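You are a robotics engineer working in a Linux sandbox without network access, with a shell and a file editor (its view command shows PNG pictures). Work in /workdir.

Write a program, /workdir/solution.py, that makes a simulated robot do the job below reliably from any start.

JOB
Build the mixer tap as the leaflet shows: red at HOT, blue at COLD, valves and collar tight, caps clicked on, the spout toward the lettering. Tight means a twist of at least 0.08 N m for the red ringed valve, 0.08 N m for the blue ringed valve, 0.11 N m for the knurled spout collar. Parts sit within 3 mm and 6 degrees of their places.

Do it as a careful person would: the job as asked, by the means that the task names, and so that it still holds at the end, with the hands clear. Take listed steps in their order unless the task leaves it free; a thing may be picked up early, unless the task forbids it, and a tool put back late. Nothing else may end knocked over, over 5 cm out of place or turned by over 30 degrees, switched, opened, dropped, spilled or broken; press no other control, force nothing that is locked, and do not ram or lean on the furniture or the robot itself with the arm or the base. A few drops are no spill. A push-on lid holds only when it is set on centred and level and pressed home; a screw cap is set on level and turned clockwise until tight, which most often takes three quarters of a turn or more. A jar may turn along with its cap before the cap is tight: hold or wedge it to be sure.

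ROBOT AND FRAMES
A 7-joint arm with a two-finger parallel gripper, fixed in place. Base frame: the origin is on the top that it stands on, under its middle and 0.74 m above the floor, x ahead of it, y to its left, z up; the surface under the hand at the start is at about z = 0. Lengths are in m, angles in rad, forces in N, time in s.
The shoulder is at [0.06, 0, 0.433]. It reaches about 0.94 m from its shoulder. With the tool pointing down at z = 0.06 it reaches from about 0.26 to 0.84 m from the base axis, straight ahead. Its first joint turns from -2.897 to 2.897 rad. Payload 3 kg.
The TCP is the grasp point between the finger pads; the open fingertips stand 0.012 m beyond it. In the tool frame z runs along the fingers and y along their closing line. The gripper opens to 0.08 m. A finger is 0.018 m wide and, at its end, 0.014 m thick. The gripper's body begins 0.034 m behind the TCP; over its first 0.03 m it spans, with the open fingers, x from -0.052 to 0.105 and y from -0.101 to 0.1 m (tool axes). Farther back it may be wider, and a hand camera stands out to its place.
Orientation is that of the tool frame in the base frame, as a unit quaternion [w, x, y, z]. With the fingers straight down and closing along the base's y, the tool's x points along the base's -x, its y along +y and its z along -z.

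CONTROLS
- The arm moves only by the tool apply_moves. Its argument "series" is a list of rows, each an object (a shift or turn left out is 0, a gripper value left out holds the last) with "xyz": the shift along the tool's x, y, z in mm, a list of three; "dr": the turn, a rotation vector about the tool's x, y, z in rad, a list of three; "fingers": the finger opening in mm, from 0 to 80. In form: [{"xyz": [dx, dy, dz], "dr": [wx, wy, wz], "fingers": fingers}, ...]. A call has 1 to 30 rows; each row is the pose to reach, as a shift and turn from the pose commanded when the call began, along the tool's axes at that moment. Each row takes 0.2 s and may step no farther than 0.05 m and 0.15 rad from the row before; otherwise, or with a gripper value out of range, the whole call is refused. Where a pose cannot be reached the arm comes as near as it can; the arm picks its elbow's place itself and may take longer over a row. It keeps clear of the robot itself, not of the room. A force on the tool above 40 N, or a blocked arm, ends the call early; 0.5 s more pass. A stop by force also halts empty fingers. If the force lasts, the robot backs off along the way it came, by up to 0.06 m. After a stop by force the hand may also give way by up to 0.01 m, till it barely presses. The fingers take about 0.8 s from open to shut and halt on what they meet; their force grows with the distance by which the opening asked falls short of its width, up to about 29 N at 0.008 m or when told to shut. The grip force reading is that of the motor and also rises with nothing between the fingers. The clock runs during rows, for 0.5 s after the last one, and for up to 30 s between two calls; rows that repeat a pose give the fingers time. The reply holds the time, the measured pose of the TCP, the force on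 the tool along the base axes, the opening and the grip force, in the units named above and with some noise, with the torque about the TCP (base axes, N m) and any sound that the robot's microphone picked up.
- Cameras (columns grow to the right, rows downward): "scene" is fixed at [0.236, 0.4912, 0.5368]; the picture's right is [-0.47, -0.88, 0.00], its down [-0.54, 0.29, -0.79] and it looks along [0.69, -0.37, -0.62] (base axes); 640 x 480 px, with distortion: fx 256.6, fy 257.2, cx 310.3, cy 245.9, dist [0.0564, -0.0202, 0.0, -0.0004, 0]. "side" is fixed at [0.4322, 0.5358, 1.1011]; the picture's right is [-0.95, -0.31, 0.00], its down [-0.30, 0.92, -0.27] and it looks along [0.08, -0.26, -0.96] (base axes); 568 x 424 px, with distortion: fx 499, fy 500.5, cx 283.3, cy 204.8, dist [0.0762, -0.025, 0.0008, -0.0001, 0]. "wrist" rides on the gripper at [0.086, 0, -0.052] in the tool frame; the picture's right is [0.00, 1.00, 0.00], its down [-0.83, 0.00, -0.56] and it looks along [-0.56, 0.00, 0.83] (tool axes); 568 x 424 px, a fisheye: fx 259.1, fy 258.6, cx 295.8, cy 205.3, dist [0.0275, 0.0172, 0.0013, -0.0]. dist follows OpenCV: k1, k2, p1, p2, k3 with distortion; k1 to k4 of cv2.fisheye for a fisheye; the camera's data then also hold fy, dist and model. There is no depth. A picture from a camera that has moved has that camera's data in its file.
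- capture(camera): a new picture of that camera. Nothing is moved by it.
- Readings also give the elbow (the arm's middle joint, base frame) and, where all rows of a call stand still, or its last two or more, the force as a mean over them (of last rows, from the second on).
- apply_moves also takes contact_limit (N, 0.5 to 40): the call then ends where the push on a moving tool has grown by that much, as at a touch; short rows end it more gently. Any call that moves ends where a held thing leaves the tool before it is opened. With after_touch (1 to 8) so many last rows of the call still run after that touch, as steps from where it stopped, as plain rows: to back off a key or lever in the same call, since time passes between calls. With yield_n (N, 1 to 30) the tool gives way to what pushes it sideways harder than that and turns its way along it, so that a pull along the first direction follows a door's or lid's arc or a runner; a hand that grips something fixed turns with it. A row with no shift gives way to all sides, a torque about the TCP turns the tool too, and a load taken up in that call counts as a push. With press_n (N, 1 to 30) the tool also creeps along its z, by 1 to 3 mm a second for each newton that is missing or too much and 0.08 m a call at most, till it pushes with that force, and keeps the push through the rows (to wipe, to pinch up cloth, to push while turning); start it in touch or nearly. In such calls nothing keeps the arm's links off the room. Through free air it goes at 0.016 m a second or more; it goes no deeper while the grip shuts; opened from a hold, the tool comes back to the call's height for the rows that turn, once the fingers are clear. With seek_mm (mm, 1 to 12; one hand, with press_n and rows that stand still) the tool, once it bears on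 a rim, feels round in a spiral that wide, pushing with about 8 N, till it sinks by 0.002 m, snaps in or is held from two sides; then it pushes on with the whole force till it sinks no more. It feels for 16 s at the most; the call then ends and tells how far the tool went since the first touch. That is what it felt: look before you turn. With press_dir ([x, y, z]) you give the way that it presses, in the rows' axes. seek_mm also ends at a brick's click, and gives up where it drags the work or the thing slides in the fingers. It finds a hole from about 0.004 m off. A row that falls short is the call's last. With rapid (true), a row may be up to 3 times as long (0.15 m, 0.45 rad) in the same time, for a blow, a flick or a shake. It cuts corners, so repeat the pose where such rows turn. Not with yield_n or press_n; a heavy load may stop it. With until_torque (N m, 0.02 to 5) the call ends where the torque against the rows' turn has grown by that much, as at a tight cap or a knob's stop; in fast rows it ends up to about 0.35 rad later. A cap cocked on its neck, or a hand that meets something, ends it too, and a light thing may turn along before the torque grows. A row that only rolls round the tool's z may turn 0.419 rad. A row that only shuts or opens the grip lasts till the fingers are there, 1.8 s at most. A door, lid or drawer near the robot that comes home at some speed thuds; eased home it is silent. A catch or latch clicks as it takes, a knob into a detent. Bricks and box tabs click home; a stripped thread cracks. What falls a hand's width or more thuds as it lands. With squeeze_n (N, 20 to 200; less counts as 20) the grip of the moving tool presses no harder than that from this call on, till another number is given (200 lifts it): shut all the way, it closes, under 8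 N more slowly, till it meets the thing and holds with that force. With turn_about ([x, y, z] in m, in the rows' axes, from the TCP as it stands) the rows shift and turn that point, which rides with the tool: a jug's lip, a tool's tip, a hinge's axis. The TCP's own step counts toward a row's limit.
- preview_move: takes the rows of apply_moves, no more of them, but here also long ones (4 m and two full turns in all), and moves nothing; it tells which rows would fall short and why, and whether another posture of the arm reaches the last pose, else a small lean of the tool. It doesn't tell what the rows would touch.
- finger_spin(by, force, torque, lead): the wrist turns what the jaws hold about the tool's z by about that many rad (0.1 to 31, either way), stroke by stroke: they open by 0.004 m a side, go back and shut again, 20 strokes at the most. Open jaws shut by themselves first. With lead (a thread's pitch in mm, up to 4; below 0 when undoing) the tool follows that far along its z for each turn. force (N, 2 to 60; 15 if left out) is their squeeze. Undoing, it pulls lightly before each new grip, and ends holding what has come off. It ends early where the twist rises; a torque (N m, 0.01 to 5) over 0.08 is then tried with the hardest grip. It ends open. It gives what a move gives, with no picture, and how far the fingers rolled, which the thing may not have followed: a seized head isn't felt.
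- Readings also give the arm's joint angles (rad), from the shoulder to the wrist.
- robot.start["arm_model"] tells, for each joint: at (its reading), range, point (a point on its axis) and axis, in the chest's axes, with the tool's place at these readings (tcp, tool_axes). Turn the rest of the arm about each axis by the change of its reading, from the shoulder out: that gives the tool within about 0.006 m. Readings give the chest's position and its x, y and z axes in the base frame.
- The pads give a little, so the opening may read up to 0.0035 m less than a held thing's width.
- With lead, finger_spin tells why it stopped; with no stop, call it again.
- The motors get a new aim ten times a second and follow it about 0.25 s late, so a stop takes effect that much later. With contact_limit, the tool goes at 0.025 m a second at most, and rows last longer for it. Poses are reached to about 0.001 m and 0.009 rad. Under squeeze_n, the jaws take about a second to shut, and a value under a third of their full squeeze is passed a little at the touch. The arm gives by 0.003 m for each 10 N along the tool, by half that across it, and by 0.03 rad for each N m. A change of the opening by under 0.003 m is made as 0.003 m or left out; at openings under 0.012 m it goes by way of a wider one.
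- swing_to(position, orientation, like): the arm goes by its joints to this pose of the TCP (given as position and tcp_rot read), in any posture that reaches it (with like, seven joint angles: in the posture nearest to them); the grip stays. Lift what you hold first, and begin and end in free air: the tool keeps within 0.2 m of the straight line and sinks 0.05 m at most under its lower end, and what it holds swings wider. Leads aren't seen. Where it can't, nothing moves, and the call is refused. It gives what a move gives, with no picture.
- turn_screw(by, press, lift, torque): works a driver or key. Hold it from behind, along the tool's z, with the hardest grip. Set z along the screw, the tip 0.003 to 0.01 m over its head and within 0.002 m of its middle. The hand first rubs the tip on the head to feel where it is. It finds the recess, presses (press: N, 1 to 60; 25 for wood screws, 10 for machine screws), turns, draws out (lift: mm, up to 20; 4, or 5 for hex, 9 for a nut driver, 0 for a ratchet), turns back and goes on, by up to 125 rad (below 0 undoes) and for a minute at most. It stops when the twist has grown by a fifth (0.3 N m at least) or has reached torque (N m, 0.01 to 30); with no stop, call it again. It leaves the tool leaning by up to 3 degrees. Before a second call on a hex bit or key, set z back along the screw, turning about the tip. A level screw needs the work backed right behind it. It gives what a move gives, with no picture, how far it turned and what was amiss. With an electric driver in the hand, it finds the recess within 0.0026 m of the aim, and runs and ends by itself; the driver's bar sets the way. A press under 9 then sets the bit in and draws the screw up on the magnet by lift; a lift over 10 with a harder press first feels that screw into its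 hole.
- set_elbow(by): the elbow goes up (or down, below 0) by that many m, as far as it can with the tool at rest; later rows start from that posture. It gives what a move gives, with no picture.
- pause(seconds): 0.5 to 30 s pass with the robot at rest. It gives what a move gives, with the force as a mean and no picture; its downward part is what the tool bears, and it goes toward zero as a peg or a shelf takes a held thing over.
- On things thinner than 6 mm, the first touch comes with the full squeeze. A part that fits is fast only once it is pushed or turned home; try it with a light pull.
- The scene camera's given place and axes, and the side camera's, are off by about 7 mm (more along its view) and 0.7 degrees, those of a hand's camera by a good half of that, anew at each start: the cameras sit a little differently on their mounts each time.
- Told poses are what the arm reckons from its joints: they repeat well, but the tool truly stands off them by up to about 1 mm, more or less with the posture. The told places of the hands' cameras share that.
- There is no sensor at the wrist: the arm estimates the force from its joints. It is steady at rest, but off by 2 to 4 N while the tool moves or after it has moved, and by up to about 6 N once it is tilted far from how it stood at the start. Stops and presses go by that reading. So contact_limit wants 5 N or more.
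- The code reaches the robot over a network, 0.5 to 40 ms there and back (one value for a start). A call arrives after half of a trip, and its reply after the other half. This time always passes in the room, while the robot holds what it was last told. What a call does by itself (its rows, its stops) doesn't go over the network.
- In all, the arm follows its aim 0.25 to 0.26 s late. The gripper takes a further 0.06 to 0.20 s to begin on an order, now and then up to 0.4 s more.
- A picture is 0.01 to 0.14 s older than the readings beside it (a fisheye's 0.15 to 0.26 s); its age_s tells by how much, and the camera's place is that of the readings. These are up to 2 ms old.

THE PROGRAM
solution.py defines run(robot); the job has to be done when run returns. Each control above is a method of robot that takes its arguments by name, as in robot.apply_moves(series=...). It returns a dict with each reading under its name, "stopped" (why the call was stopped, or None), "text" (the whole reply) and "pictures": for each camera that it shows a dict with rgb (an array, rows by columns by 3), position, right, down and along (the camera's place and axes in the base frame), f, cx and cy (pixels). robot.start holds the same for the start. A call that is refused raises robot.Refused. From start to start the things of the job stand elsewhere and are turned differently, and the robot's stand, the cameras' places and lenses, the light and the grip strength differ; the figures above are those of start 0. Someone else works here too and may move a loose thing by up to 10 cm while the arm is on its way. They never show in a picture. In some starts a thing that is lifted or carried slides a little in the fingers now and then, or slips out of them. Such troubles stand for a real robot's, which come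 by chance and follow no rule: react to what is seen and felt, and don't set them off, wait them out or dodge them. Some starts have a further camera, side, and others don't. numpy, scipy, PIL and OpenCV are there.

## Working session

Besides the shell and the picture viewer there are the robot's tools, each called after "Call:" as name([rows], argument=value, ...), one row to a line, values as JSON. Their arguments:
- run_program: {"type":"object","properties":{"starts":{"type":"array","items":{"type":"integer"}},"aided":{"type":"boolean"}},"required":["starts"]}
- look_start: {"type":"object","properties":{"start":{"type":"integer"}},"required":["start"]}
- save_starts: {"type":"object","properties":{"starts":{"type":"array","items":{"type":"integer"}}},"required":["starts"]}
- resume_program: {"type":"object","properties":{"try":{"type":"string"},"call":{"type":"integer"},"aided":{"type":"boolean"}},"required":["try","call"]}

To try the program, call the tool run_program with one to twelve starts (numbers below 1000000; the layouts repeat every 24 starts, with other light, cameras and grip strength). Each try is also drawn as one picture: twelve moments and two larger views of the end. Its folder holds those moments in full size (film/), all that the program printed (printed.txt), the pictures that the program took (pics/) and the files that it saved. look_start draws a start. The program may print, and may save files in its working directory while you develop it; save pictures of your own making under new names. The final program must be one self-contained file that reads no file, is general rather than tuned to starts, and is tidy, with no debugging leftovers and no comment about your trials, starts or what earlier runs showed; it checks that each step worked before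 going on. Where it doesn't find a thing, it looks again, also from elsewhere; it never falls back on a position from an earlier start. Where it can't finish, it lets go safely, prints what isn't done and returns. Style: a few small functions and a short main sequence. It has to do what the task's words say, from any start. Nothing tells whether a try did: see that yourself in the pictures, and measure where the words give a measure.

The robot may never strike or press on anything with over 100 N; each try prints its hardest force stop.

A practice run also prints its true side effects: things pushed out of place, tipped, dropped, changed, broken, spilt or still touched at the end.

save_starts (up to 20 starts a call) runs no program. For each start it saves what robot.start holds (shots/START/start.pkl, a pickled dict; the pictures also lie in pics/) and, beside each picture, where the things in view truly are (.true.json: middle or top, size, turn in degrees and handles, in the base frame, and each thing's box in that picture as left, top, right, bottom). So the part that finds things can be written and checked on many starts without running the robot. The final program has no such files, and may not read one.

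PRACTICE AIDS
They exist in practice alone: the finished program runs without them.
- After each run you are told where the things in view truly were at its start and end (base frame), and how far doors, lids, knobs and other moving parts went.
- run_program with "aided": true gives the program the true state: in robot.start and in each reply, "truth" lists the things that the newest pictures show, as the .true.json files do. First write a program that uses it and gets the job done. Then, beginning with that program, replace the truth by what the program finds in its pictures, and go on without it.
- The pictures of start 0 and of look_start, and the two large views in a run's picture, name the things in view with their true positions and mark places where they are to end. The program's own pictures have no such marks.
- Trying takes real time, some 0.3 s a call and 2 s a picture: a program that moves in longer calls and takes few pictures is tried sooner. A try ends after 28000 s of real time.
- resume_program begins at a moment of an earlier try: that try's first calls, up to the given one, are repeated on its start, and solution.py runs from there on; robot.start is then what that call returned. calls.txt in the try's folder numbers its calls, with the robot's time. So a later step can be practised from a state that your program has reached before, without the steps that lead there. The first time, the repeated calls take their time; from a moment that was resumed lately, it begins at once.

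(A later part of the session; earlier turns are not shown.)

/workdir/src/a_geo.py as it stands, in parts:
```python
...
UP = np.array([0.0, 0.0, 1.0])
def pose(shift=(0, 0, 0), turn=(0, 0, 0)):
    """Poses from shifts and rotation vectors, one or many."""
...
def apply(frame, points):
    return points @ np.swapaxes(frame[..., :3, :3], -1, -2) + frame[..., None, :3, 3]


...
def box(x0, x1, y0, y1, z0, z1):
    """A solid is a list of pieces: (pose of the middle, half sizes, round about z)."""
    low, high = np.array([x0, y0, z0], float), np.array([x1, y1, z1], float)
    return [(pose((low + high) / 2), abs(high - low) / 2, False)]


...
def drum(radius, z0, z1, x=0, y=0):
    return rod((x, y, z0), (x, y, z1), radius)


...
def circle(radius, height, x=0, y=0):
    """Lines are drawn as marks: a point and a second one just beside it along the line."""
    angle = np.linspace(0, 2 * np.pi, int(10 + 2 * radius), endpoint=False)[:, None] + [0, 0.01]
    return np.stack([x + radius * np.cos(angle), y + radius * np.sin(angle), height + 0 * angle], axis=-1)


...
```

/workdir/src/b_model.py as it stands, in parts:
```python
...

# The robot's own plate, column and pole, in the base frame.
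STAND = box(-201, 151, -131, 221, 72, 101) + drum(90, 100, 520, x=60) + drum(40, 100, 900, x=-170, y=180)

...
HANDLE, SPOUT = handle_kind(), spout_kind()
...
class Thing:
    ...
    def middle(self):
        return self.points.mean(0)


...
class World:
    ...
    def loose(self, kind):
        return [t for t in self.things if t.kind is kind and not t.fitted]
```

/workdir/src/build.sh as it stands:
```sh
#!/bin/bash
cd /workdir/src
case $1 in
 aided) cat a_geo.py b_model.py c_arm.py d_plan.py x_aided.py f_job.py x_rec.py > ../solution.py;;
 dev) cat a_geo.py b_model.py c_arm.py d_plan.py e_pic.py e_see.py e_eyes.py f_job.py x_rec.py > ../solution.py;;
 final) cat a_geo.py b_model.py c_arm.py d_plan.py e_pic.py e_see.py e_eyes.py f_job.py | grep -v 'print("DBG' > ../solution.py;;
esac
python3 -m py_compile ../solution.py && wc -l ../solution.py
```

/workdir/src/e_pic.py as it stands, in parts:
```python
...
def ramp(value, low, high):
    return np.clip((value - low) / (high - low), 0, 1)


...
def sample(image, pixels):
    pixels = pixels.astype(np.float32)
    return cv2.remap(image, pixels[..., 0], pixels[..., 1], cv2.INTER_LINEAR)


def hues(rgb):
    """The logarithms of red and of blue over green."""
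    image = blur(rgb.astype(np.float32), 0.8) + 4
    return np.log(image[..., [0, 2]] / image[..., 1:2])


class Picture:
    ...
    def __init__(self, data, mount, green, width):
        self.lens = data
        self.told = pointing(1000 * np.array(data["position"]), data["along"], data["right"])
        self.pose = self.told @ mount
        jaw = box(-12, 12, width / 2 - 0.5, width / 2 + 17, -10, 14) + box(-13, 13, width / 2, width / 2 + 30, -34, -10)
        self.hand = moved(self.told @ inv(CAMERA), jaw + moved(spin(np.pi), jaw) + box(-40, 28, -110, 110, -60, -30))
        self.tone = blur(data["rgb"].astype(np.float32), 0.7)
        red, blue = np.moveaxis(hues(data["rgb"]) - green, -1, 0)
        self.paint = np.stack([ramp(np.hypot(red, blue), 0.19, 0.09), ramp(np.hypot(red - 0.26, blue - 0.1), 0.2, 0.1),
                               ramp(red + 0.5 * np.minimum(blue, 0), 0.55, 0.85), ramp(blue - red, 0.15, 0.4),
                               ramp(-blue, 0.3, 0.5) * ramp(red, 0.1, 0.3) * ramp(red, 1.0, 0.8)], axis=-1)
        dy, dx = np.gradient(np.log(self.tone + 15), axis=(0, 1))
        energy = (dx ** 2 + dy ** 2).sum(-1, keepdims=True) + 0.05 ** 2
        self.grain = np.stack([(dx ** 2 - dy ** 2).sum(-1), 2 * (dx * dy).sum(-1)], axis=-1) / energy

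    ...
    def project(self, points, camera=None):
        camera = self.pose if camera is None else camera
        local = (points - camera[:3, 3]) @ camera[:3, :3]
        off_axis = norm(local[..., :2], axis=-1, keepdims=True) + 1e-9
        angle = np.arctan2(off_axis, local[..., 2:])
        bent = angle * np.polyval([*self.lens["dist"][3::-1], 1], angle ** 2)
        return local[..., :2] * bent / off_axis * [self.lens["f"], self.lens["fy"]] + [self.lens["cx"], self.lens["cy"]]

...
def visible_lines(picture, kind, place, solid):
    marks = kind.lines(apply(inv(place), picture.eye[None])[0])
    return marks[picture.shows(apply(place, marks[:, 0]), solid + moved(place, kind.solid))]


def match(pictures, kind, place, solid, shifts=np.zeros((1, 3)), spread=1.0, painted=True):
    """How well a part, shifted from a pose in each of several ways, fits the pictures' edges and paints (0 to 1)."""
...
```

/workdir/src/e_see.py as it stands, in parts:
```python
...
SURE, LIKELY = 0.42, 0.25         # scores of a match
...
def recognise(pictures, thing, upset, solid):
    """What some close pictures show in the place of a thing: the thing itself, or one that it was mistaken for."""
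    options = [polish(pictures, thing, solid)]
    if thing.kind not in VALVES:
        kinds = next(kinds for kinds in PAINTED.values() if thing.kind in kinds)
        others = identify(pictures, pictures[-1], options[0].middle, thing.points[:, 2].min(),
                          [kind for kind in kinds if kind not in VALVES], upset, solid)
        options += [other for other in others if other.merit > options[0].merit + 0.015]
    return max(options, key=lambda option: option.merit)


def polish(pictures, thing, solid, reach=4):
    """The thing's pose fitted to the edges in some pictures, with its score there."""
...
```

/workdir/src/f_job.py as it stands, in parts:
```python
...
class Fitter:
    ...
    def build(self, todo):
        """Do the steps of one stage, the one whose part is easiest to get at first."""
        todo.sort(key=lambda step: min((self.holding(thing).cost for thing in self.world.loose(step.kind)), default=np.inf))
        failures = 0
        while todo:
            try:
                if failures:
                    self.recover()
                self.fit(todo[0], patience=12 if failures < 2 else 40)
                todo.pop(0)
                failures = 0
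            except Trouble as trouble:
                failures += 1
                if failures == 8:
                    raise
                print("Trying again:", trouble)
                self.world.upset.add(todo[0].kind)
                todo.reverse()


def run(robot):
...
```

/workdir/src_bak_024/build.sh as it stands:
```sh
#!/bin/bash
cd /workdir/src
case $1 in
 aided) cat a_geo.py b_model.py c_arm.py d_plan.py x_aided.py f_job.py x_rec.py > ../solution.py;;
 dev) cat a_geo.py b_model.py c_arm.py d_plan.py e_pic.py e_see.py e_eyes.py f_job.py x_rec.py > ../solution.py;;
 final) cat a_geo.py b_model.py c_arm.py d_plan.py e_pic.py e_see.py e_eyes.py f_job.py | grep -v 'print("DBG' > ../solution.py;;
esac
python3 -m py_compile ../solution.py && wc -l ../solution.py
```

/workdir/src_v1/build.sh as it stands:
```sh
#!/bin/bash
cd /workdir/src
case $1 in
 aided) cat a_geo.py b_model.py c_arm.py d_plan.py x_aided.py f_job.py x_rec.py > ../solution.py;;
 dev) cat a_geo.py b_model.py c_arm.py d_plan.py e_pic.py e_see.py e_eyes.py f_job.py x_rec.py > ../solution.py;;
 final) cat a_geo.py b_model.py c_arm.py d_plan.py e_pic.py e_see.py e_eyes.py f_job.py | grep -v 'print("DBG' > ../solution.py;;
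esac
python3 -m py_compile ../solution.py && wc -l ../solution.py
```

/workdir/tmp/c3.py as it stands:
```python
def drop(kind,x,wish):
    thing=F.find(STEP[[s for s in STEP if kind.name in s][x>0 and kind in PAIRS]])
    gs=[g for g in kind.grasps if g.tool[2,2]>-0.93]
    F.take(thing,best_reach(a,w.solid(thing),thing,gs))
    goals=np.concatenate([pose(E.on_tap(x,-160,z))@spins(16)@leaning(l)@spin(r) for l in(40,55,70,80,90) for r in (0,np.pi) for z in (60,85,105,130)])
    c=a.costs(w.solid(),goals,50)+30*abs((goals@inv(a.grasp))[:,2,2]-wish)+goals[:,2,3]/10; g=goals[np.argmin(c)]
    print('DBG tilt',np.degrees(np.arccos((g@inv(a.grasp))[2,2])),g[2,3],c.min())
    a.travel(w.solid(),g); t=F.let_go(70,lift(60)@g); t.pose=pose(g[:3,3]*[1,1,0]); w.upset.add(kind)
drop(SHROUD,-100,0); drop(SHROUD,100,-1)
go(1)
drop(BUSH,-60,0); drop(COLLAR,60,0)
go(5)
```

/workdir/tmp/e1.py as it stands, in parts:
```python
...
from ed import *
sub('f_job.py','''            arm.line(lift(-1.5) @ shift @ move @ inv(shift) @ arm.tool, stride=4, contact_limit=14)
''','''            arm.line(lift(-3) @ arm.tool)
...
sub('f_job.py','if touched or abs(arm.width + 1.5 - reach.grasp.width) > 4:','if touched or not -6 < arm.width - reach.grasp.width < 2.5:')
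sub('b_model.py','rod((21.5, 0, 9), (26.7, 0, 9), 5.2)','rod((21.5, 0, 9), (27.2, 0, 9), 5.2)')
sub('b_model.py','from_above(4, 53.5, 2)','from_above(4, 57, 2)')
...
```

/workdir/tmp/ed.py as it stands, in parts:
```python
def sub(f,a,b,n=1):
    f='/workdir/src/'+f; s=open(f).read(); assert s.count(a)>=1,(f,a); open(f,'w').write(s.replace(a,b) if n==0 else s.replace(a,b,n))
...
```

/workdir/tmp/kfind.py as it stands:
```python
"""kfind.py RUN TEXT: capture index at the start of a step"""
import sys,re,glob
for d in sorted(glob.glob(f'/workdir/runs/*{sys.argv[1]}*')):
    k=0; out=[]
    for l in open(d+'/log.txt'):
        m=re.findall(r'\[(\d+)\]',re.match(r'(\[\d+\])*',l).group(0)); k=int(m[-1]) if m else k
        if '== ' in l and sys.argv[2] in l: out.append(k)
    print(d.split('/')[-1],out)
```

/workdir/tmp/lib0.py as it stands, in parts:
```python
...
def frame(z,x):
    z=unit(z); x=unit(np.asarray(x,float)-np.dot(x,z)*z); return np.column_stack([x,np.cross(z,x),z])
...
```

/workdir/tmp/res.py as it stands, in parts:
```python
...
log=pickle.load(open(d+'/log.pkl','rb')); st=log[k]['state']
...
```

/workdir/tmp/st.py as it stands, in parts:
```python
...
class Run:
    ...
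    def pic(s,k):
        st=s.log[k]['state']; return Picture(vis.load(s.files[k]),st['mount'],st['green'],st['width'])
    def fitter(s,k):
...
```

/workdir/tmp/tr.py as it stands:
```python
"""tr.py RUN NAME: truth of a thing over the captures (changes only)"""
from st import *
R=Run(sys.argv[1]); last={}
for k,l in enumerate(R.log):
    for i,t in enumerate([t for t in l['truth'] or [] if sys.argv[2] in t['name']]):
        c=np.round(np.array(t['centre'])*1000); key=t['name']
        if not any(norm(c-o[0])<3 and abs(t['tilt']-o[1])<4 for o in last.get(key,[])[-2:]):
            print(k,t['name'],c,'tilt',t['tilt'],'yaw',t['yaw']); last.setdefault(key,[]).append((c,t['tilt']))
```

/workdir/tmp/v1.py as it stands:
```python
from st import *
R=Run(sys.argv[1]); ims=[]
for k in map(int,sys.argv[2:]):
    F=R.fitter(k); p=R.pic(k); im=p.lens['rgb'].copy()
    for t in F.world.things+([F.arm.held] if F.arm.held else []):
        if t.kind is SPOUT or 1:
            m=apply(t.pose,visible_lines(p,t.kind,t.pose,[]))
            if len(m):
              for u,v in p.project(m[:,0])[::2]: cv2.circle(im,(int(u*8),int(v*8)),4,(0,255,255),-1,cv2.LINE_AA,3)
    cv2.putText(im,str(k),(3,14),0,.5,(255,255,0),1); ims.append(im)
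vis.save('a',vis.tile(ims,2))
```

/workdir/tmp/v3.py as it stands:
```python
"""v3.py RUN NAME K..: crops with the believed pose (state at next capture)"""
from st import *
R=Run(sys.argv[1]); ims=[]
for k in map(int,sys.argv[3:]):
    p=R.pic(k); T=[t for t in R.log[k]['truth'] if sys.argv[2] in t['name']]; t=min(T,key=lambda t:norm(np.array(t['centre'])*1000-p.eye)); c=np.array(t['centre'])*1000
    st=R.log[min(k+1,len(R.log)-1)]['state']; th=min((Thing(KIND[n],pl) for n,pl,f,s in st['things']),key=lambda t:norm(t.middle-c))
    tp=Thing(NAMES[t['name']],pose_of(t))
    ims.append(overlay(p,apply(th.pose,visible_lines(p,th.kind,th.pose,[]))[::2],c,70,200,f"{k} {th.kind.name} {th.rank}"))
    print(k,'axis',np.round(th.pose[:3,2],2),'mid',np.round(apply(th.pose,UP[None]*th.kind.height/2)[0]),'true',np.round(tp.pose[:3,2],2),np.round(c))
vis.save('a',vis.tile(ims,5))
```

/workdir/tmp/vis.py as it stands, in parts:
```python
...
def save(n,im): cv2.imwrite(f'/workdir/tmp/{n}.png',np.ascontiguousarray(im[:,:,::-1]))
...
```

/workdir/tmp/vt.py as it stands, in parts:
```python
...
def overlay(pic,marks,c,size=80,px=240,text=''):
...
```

```bash
cd /workdir; cut -c1-100 runs/040_start75/log.txt | grep -v "DBG aim\|DBG hand\|DBG refit\|DBG elbow\|DBG foot\|DBG height\|DBG grip" | sed 's/DBG //'; cd tmp; python3 tr.py 040_start75 "" | grep -v "tilt [0-4] "
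```

```text
[0][1]found shroud 0.78 [ 758. -303.   16.] 0
tilt 95.01332462897592 60.000000000000014 8.923830011552397
[4]gone shroud [ 554. -115.   16.] 0.03
new shroud [ 534. -152.   16.] 0.72
found shroud 0.03 [ 554. -115.   16.] 0
[5][6]found shroud 0.74 [ 534. -152.   16.] 0
tilt 115.73220027072507 130.00000000000003 30.101537424007752
event apply_moves call 47 518.9 thud  [ 350. -111.  129.]
== shroud at HOT 521.2
[9]gone shroud [ 354. -113.   16.] 0.02
new shroud [ 395. -113.   16.] 0.53
found shroud 0.02 [ 354. -113.   16.] 0
[10]now shroud 0 is shroud 2 0.76
[11]found shroud 0.74 [ 391. -113.    7.] 2
plan inf 1.4
laid shroud [448. -74.  20.] 93 0.6
[15][16]found shroud 0.58 [449. -73.  20.] 1
plan inf 2.0
laid shroud [451. -71.  16.] 8 0.5
[20][21]found shroud 0.73 [451. -71.  16.] 0
plan 2.0 inf
== shroud at COLD 693.2
[31][32][33]new shroud [  91. -318.   16.] 0.61
[34]now handle 0 is shroud 1 0.27
[35]found shroud 0.77 [  91. -318.   16.] 0
plan 2.3 inf
[41]found bush 0.82 [ 617. -102.   20.] 0
tilt 95.28845958807882 105.00000000000003 13.43552038446093
event apply_moves call 212 817.8 thud  [ 511. -111.  105.]
[44]new handle [   6. -104.    9.] 0.39
found collar 0.7 [ 124. -215.   16.] 0
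tilt 94.63262259930168 105.00000000000003 13.073195283925095
== handle at HOT 859.4
[47]found handle 0.68 [ 797. -166.    9.] 0
plan 0.2 inf
== handle at COLD 892.5
found handle 0.39 [   6. -104.    9.] 0
plan inf inf
slide plan inf
Trying again: there is no room to grip the handle
== handle at COLD 895.9
found handle 0.39 [   6. -104.    9.] 0
plan inf inf
slide plan inf
Trying again: there is no room to grip the handle
== handle at COLD 899.5
found handle 0.39 [   6. -104.    9.] 0
plan inf inf
slide plan inf
Trying again: there is no room to grip the handle
== handle at COLD 903.5
found handle 0.39 [   6. -104.    9.] 0
plan inf inf
slide plan inf
Trying again: there is no room to grip the handle
== handle at COLD 906.7
found handle 0.39 [   6. -104.    9.] 0
plan inf inf
slide plan inf
Trying again: there is no room to grip the handle
== handle at COLD 910.0
found handle 0.39 [   6. -104.    9.] 0
plan inf inf
slide plan inf
Trying again: there is no room to grip the handle
== handle at COLD 913.1
found handle 0.39 [   6. -104.    9.] 0
plan inf inf
slide plan inf
Trying again: there is no room to grip the handle
== handle at COLD 916.5
found handle 0.39 [   6. -104.    9.] 0
plan inf inf
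slide plan inf
Traceback (most recent call last):
  File "solution.py", line 1717, in run
    try: _run(Rec())
         ~~~~^^^^^^^
  File "solution.py", line 1690, in run
    go(5)
    ~~^^^
  File "solution.py", line 1678, in go
    for g in [g for g in stages if g][:n]: F.build(g)
                                           ~~~~~~~^^^
  File "solution.py", line 1642, in build
    self.fit(todo[0], patience=12 if failures < 2 else 40)
    ~~~~~~~~^^^^^^^^^^^^^^^^^^^^^^^^^^^^^^^^^^^^^^^^^^^^^^
  File "solution.py", line 1613, in fit
    self.fetch(step, patience)
    ~~~~~~~~~~^^^^^^^^^^^^^^^^
  File "solution.py", line 1491, in fetch
    raise Trouble(f"there is no room to grip the {step.kind.name}")
<run_path>.Trouble: there is no room to grip the handle
end [('shroud', 0, 107.0, 74), ('handle', 0, 179.0, 98), ('shroud', 0, -42.0, 74), ('handle', 0,
9 valve shroud [ 390. -112.   12.] tilt 180 yaw -120.0
13 valve shroud [ 391. -113.   72.] tilt 180 yaw -119.0
14 valve shroud [451. -71.  65.] tilt 94 yaw 134.0
15 valve shroud [452. -69.  19.] tilt 90 yaw 135.0
18 valve shroud [453. -69.  80.] tilt 90 yaw 136.0
19 valve shroud [450. -71.  59.] tilt 8 yaw 121.0
44 spout bush [ 445. -110.   12.] tilt 90 yaw 89.0
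```

```bash
cd /workdir; src/build.sh dev; cd tmp; python3 v1.py 040_start75 34 44
```

```text
1699 ../solution.py
```

View /workdir/tmp/a.png

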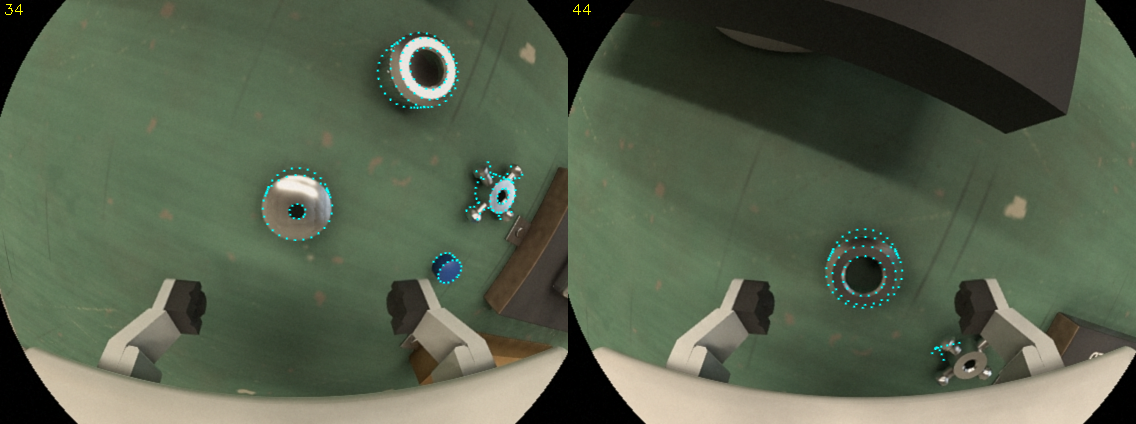

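```bash
cd /workdir/tmp; cat > t18.py <<'E'
from st import *
R=Run('040_start75'); F=R.fitter(34); w=F.world; p=R.pic(34)
th=[t for t in w.things if t.kind is HANDLE and norm(t.middle[:2]-(221,-255))<20][0]
print(np.round(th.middle),np.degrees(np.arctan2(*th.pose[1::-1,0]))%90,th.score,-111%90)
solid=w.solid(th)
for yaw in range(0,90,10):
    t=polish([p],Thing(HANDLE,pose((221,-255,0),np.radians(yaw)*UP)),solid); print(yaw,round(t.score,2),round(t.merit,2),np.round(np.degrees(np.arctan2(*t.pose[1::-1,0]))%90),match([p],HANDLE,t.pose,solid,painted=False).round(2))
vis.save('a',overlay(p,apply(pose((221,-255,0),np.radians(-111)*UP),visible_lines(p,HANDLE,pose((221,-255,0),np.radians(-111)*UP),[])),np.array([221.,-255,9]),80,320))
E
python3 t18.py
```

```text
[ 222. -255.    9.] 65.91543321551235 0.5347435392607526 69
0 0.13 0.15 89.0 [0.47]
10 0.12 0.14 8.0 [0.42]
20 0.11 0.12 16.0 [0.38]
30 0.11 0.12 30.0 [0.37]
40 0.13 0.15 41.0 [0.45]
50 0.13 0.15 51.0 [0.46]
60 0.12 0.14 61.0 [0.39]
70 0.16 0.18 72.0 [0.54]
80 0.13 0.15 81.0 [0.35]
```

View /workdir/tmp/a.png

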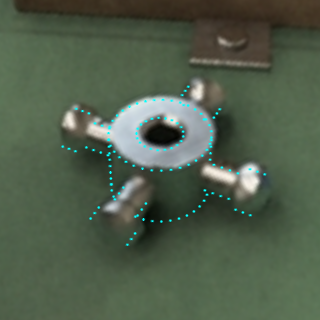

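```bash
cd /workdir/tmp; cat > e.py <<'E'
from ed import *
sub('e_pic.py','''        self.paint = np.stack([ramp(np.hypot(red, blue), 0.19, 0.09), ramp(np.hypot(red - 0.26, blue - 0.1), 0.2, 0.1),
''','''        off_plain = np.minimum(np.hypot(red - 0.26, blue - 0.1), np.hypot(red - 0.16, blue - 0.23))
        self.paint = np.stack([ramp(np.hypot(red, blue), 0.19, 0.09), ramp(off_plain, 0.2, 0.1),
''')
sub('b_model.py','''# The robot's own plate, column and pole, in the base frame.
STAND = box(-201, 151, -131, 221, 72, 101) + drum(90, 100, 520, x=60) + drum(40, 100, 900, x=-170, y=180)''','''# The robot's own foot, plate, column and pole, in the base frame.
STAND = (drum(120, 0, 72) + box(-201, 151, -131, 221, 72, 101) + drum(90, 100, 520, x=60)
         + drum(40, 100, 900, x=-170, y=180))''')
sub('e_see.py','if other.merit > options[0].merit + 0.015]','if other.score > SURE and other.merit > options[0].merit + 0.015]')
sub('f_job.py','''                self.world.upset.add(todo[0].kind)
''','''                self.world.upset.add(todo[0].kind)
                if failures % 3 == 0 and todo[0].kind is not SPOUT:
                    self.world.forget(todo[0].kind)
''')
sub('b_model.py','''        return [t for t in self.things if t.kind is kind and not t.fitted]''','''        return [thing for thing in self.things if thing.kind is kind and not thing.fitted]

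    def forget(self, kind):
        self.things = [thing for thing in self.things if thing not in self.loose(kind)]''')
E
python3 e.py; python3 t18.py | sed -n '9p'; python3 - <<'E'
from st import *
R=Run('040_start75'); p=R.pic(34); px=p.project(apply(pose((221,-255,0)),circle(9,18)[:,0])); print(np.median(sample(hues(p.lens['rgb'])-R.log[34]['state']['green'].astype(np.float32),px[None])[0],0))
E
python3 res.py 040_start75 47 'w.upset|={BUSH,COLLAR}
w.things=[t for t in w.things if t.middle[0]>50]
go()'
```

```text
70 0.58 0.66 72.0 [0.54]
[0.12421656 0.29948497]
040_start75 call 236 ['look', 'look_at', 'find', 'fetch', 'fit']
```

```bash
cd /workdir; sed -n '423,428p' runs/040_start75/calls.txt | cut -c1-120; wc -l runs/040_start75/calls.txt
```

```text
423 863.7 s apply_moves
424 864.8 s pause
425 864.8 s capture
426 867.4 s apply_moves
427 868.3 s apply_moves
428 869.3 s pause
471 runs/040_start75/calls.txt
```

Call:
resume_program(try="040_start75", call=425, aided=true)

```text
start 75: the program ran to its end; ended at 1417 s after 327 calls; force stops 0; side effects: none; picture: runs/041_start75/film.png
truly, at the start (base frame, m): valve shroud middle [0.758, -0.303, 0.012], turned 28.0 degrees; cross handle middle [0.796, -0.166, 0.009], turned -180.0 degrees; valve shroud middle [0.09, -0.317, 0.012], turned -116.0 degrees; cross handle middle [0.221, -0.255, 0.009], turned -111.0 degrees; spout bush middle [0.616, -0.102, 0.02], turned -88.0 degrees; swan neck spout middle [0.234, -0.405, 0.106], turned -90.0 degrees; red ringed valve middle [0.545, -0.377, 0.011], turned 37.0 degrees; red handle cap middle [0.577, -0.147, 0.007], turned 140.0 degrees; blue ringed valve middle [0.416, -0.446, 0.011], turned 87.0 degrees; blue handle cap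 middle [0.221, -0.324, 0.007], turned 103.0 degrees; knurled spout collar middle [0.124, -0.215, 0.014], turned -28.0 degrees
truly, at the end (base frame, m): valve shroud middle [0.54, -0.27, 0.086], turned 107.0 degrees; cross handle middle [0.54, -0.27, 0.107], turned 180.0 degrees; valve shroud middle [0.361, -0.27, 0.086], turned -42.0 degrees; cross handle middle [0.36, -0.27, 0.107], turned -91.0 degrees; spout bush middle [0.45, -0.271, 0.07], turned 60.0 degrees; swan neck spout middle [0.45, -0.209, 0.163], turned 180.0 degrees; red handle cap middle [0.54, -0.27, 0.123], turned 141.0 degrees; blue handle cap middle [0.36, -0.27, 0.123], turned 132.0 degrees; knurled spout collar middle [0.45, -0.27, 0.082], turned -134.0 degrees
 | cpu 68
```

```bash
cd /workdir; cut -c1-100 runs/041_start75/log.txt | grep -v "DBG aim\|DBG hand\|DBG refit\|DBG elbow\|DBG foot\|DBG height\|DBG grip" | sed 's/DBG //' | head -70; cd tmp; python3 tr.py 041_start75 "" | grep -v "tilt [0-5] "
```

```text
[0]== handle at HOT 866.9
[1]found handle 0.68 [ 797. -166.    9.] 0
plan 0.2 inf
== handle at COLD 894.9
[11][12][13]gone bush [ 512. -111.   20.] 0.0
gone collar [ 397. -112.   16.] 0.02
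new collar [340. -87.  16.] 0.74
new bush [ 446. -110.   12.] 0.61
new handle [ 222. -255.    9.] 0.41
[14]gone shroud [ 209. -267.   20.] 0.0
[15]found handle 0.59 [ 222. -255.    9.] 0
plan 0.5 inf
== red cap at HOT 991.0
[21]found red cap 0.78 [ 577. -147.    8.] 0
plan 0.1 inf
heard snap 116.4
== blue cap at COLD 1025.0
[27]found blue cap 0.77 [ 221. -324.    8.] 0
plan 0.2 inf
heard snap 116.1
== bush 1063.7
[34]found bush 0.77 [ 445. -111.   12.] 1
plan inf 8.4
slide plan 8.5
laid bush [531. -71.  12.] 91 0.1
[39]found bush 0.79 [529. -70.  12.] 1
plan inf 1.4
laid bush [531. -71.  20.] 0 2.5
[43]now bush 0 is collar 1 0.54
[44]now collar 1 is bush 0 0.84
found bush 0.84 [544. -71.  20.] 0
plan 0.1 inf
seek [-1.5 -2.7 24.9] None
== collar 1242.0
[54][55]found collar 0.75 [340. -88.  16.] 0
plan 0.4 inf
spin 0.2 17.855 8 the twist at the wrist rose to the torque asked for 69.1 [-0.2  0.6 -0.3  2.4 
== spout 1365.8
plan 0.7 inf
swivel 0.7 [-1.7  3.5 -0.1] [ 0.7  4.3 -0.7]
end [('shroud', 0, 107.0, 74), ('handle', 0, 180.0, 98), ('shroud', 0, -42.0, 74), ('handle', 0,
0 spout bush [ 445. -110.   12.] tilt 90 yaw 89.0
36 spout bush [ 445. -111.   73.] tilt 90 yaw 89.0
37 spout bush [530. -72.  58.] tilt 90 yaw 135.0
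38 spout bush [528. -70.  12.] tilt 90 yaw 135.0
41 spout bush [528. -70.  73.] tilt 90 yaw 135.0
42 spout bush [535. -71.  65.] tilt 167 yaw 91.0
43 spout bush [543. -70.  20.] tilt 180 yaw 89.0
46 spout bush [544. -71.  80.] tilt 180 yaw 89.0
47 spout bush [ 451. -270.  120.] tilt 180 yaw 59.0
48 spout bush [ 451. -270.   99.] tilt 180 yaw 59.0
50 spout bush [ 448. -269.   95.] tilt 177 yaw 58.0
51 spout bush [ 449. -271.  121.] tilt 178 yaw 58.0
52 spout bush [ 450. -271.   72.] tilt 179 yaw 58.0
```

```bash
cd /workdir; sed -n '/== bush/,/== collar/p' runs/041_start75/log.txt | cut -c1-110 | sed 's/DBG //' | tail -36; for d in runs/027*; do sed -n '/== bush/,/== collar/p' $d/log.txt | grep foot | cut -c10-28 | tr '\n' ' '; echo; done
```

```text
grip bush 23.5 25 cost 8.4 tilt 0 [-0.3  0.7  0.1  2.5  0.5 -0.1 -0.7]
[36]hand 0.63 [-0.1 -0.1 -0.2] [ 0.  -0.3 -0. ]
[37]hand 0.6 [-0.6 -0.3  0.1] [ 0.  -0.5 -0.2]
laid bush [531. -71.  12.] 91 0.1
[38]elbow 113 60
[39]found bush 0.79 [529. -70.  12.] 1
plan inf 1.4
[40]refit bush 0.74 [0.8 1.  0. ]
grip bush 24.1 25 cost 1.4 tilt 28 [-0.9  1.   0.4  2.4 -0.6 -0.3 -1. ]
[41]hand 0.66 [ 7.  -0.1  5.8] [-0.  13.6 -0. ]
[42]hand 0.79 [-0.3  0.2 -0.3] [-0. -0. -0.]
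laid bush [531. -71.  20.] 0 2.5
[43]now bush 0 is collar 1 0.54
elbow 165 58
[44]now collar 1 is bush 0 0.84
found bush 0.84 [544. -71.  20.] 0
plan 0.1 inf
[45]refit bush 0.71 [ 0.2 -0.3  0. ]
grip bush 24.0 25 cost 0.1 tilt 0 [-0.3  0.7  0.1  2.3 -0.3  0.1 -1.5]
[46]hand 0.66 [ 0.  -0.7 -0.2] [ 0.4 -0.2  0. ]
[47]hand 0.61 [-0.1  0.2 -0.3] [ 0.  -0.1  0. ]
aim [-0.   0.1 -0.2]
foot [ 0.5 -0.2 28.8] tilt 1 [-0.7  0.5  0.1  2.4 -0.1  0.3 -1.5]
[48]hand 0.63 [ 0.4 -0.4 -0.6] [-0.1 -0.6 -0. ]
[49]hand 0.62 [ 0.   0.2 -0.7] [-0.2 -0.5 -0. ]
aim [ 0.   0.  -0.1]
foot [-0.6 -0.1 30.8] tilt 1 [-0.6  0.4  0.   2.4 -0.1  0.3 -1.3]
seek [-1.5 -2.7 24.9] None
[50]hand 0.62 [-1.8 -0.5 -0.5] [ 0.8 -0.4  0. ]
[51]hand 0.64 [-0.2 -0.3  0.2] [ 0.9 -0.1  0. ]
aim [ 0.   0.  -0.3]
foot [-0.   0.1  0.6] tilt 3 [-0.6  0.5  0.   2.4 -0.1  0.3 -1.3]
[52]hand 0.67 [-0.   0.1 -0. ] [-0.   0.1  0. ]
[53]aim [-0.  -0.2 -0.3]
height 0.0 0.72
== collar 1242.0
[ 0.1 -0.  -1.9] ti 
[ 0.6 -0.4 -1.7] ti 
[-0.5  0.  -1.5] ti 
[ 0.3  0.1 27.6] ti [-0.1  0.2 -1.1] ti 
[ 0.3 -0.7 -1.3] ti 
[-0.4  0.5 29.9] ti [ 0.3 -0.2 30.8] ti 
[-0.   0.  -0.1] ti 
[-0.1  0.5  1.1] ti 
[-0.8 -0.2 -0.1] ti 

[-0.3 -0.3 29.1] ti [-0.4 -0.2 29.6] ti 
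[-0.2  0.1 -1. ] ti 
```

```bash
cd /workdir; src/build.sh dev; rm -rf src_bak_024; cp -r src src_bak_041
```

```text
1706 ../solution.py
```

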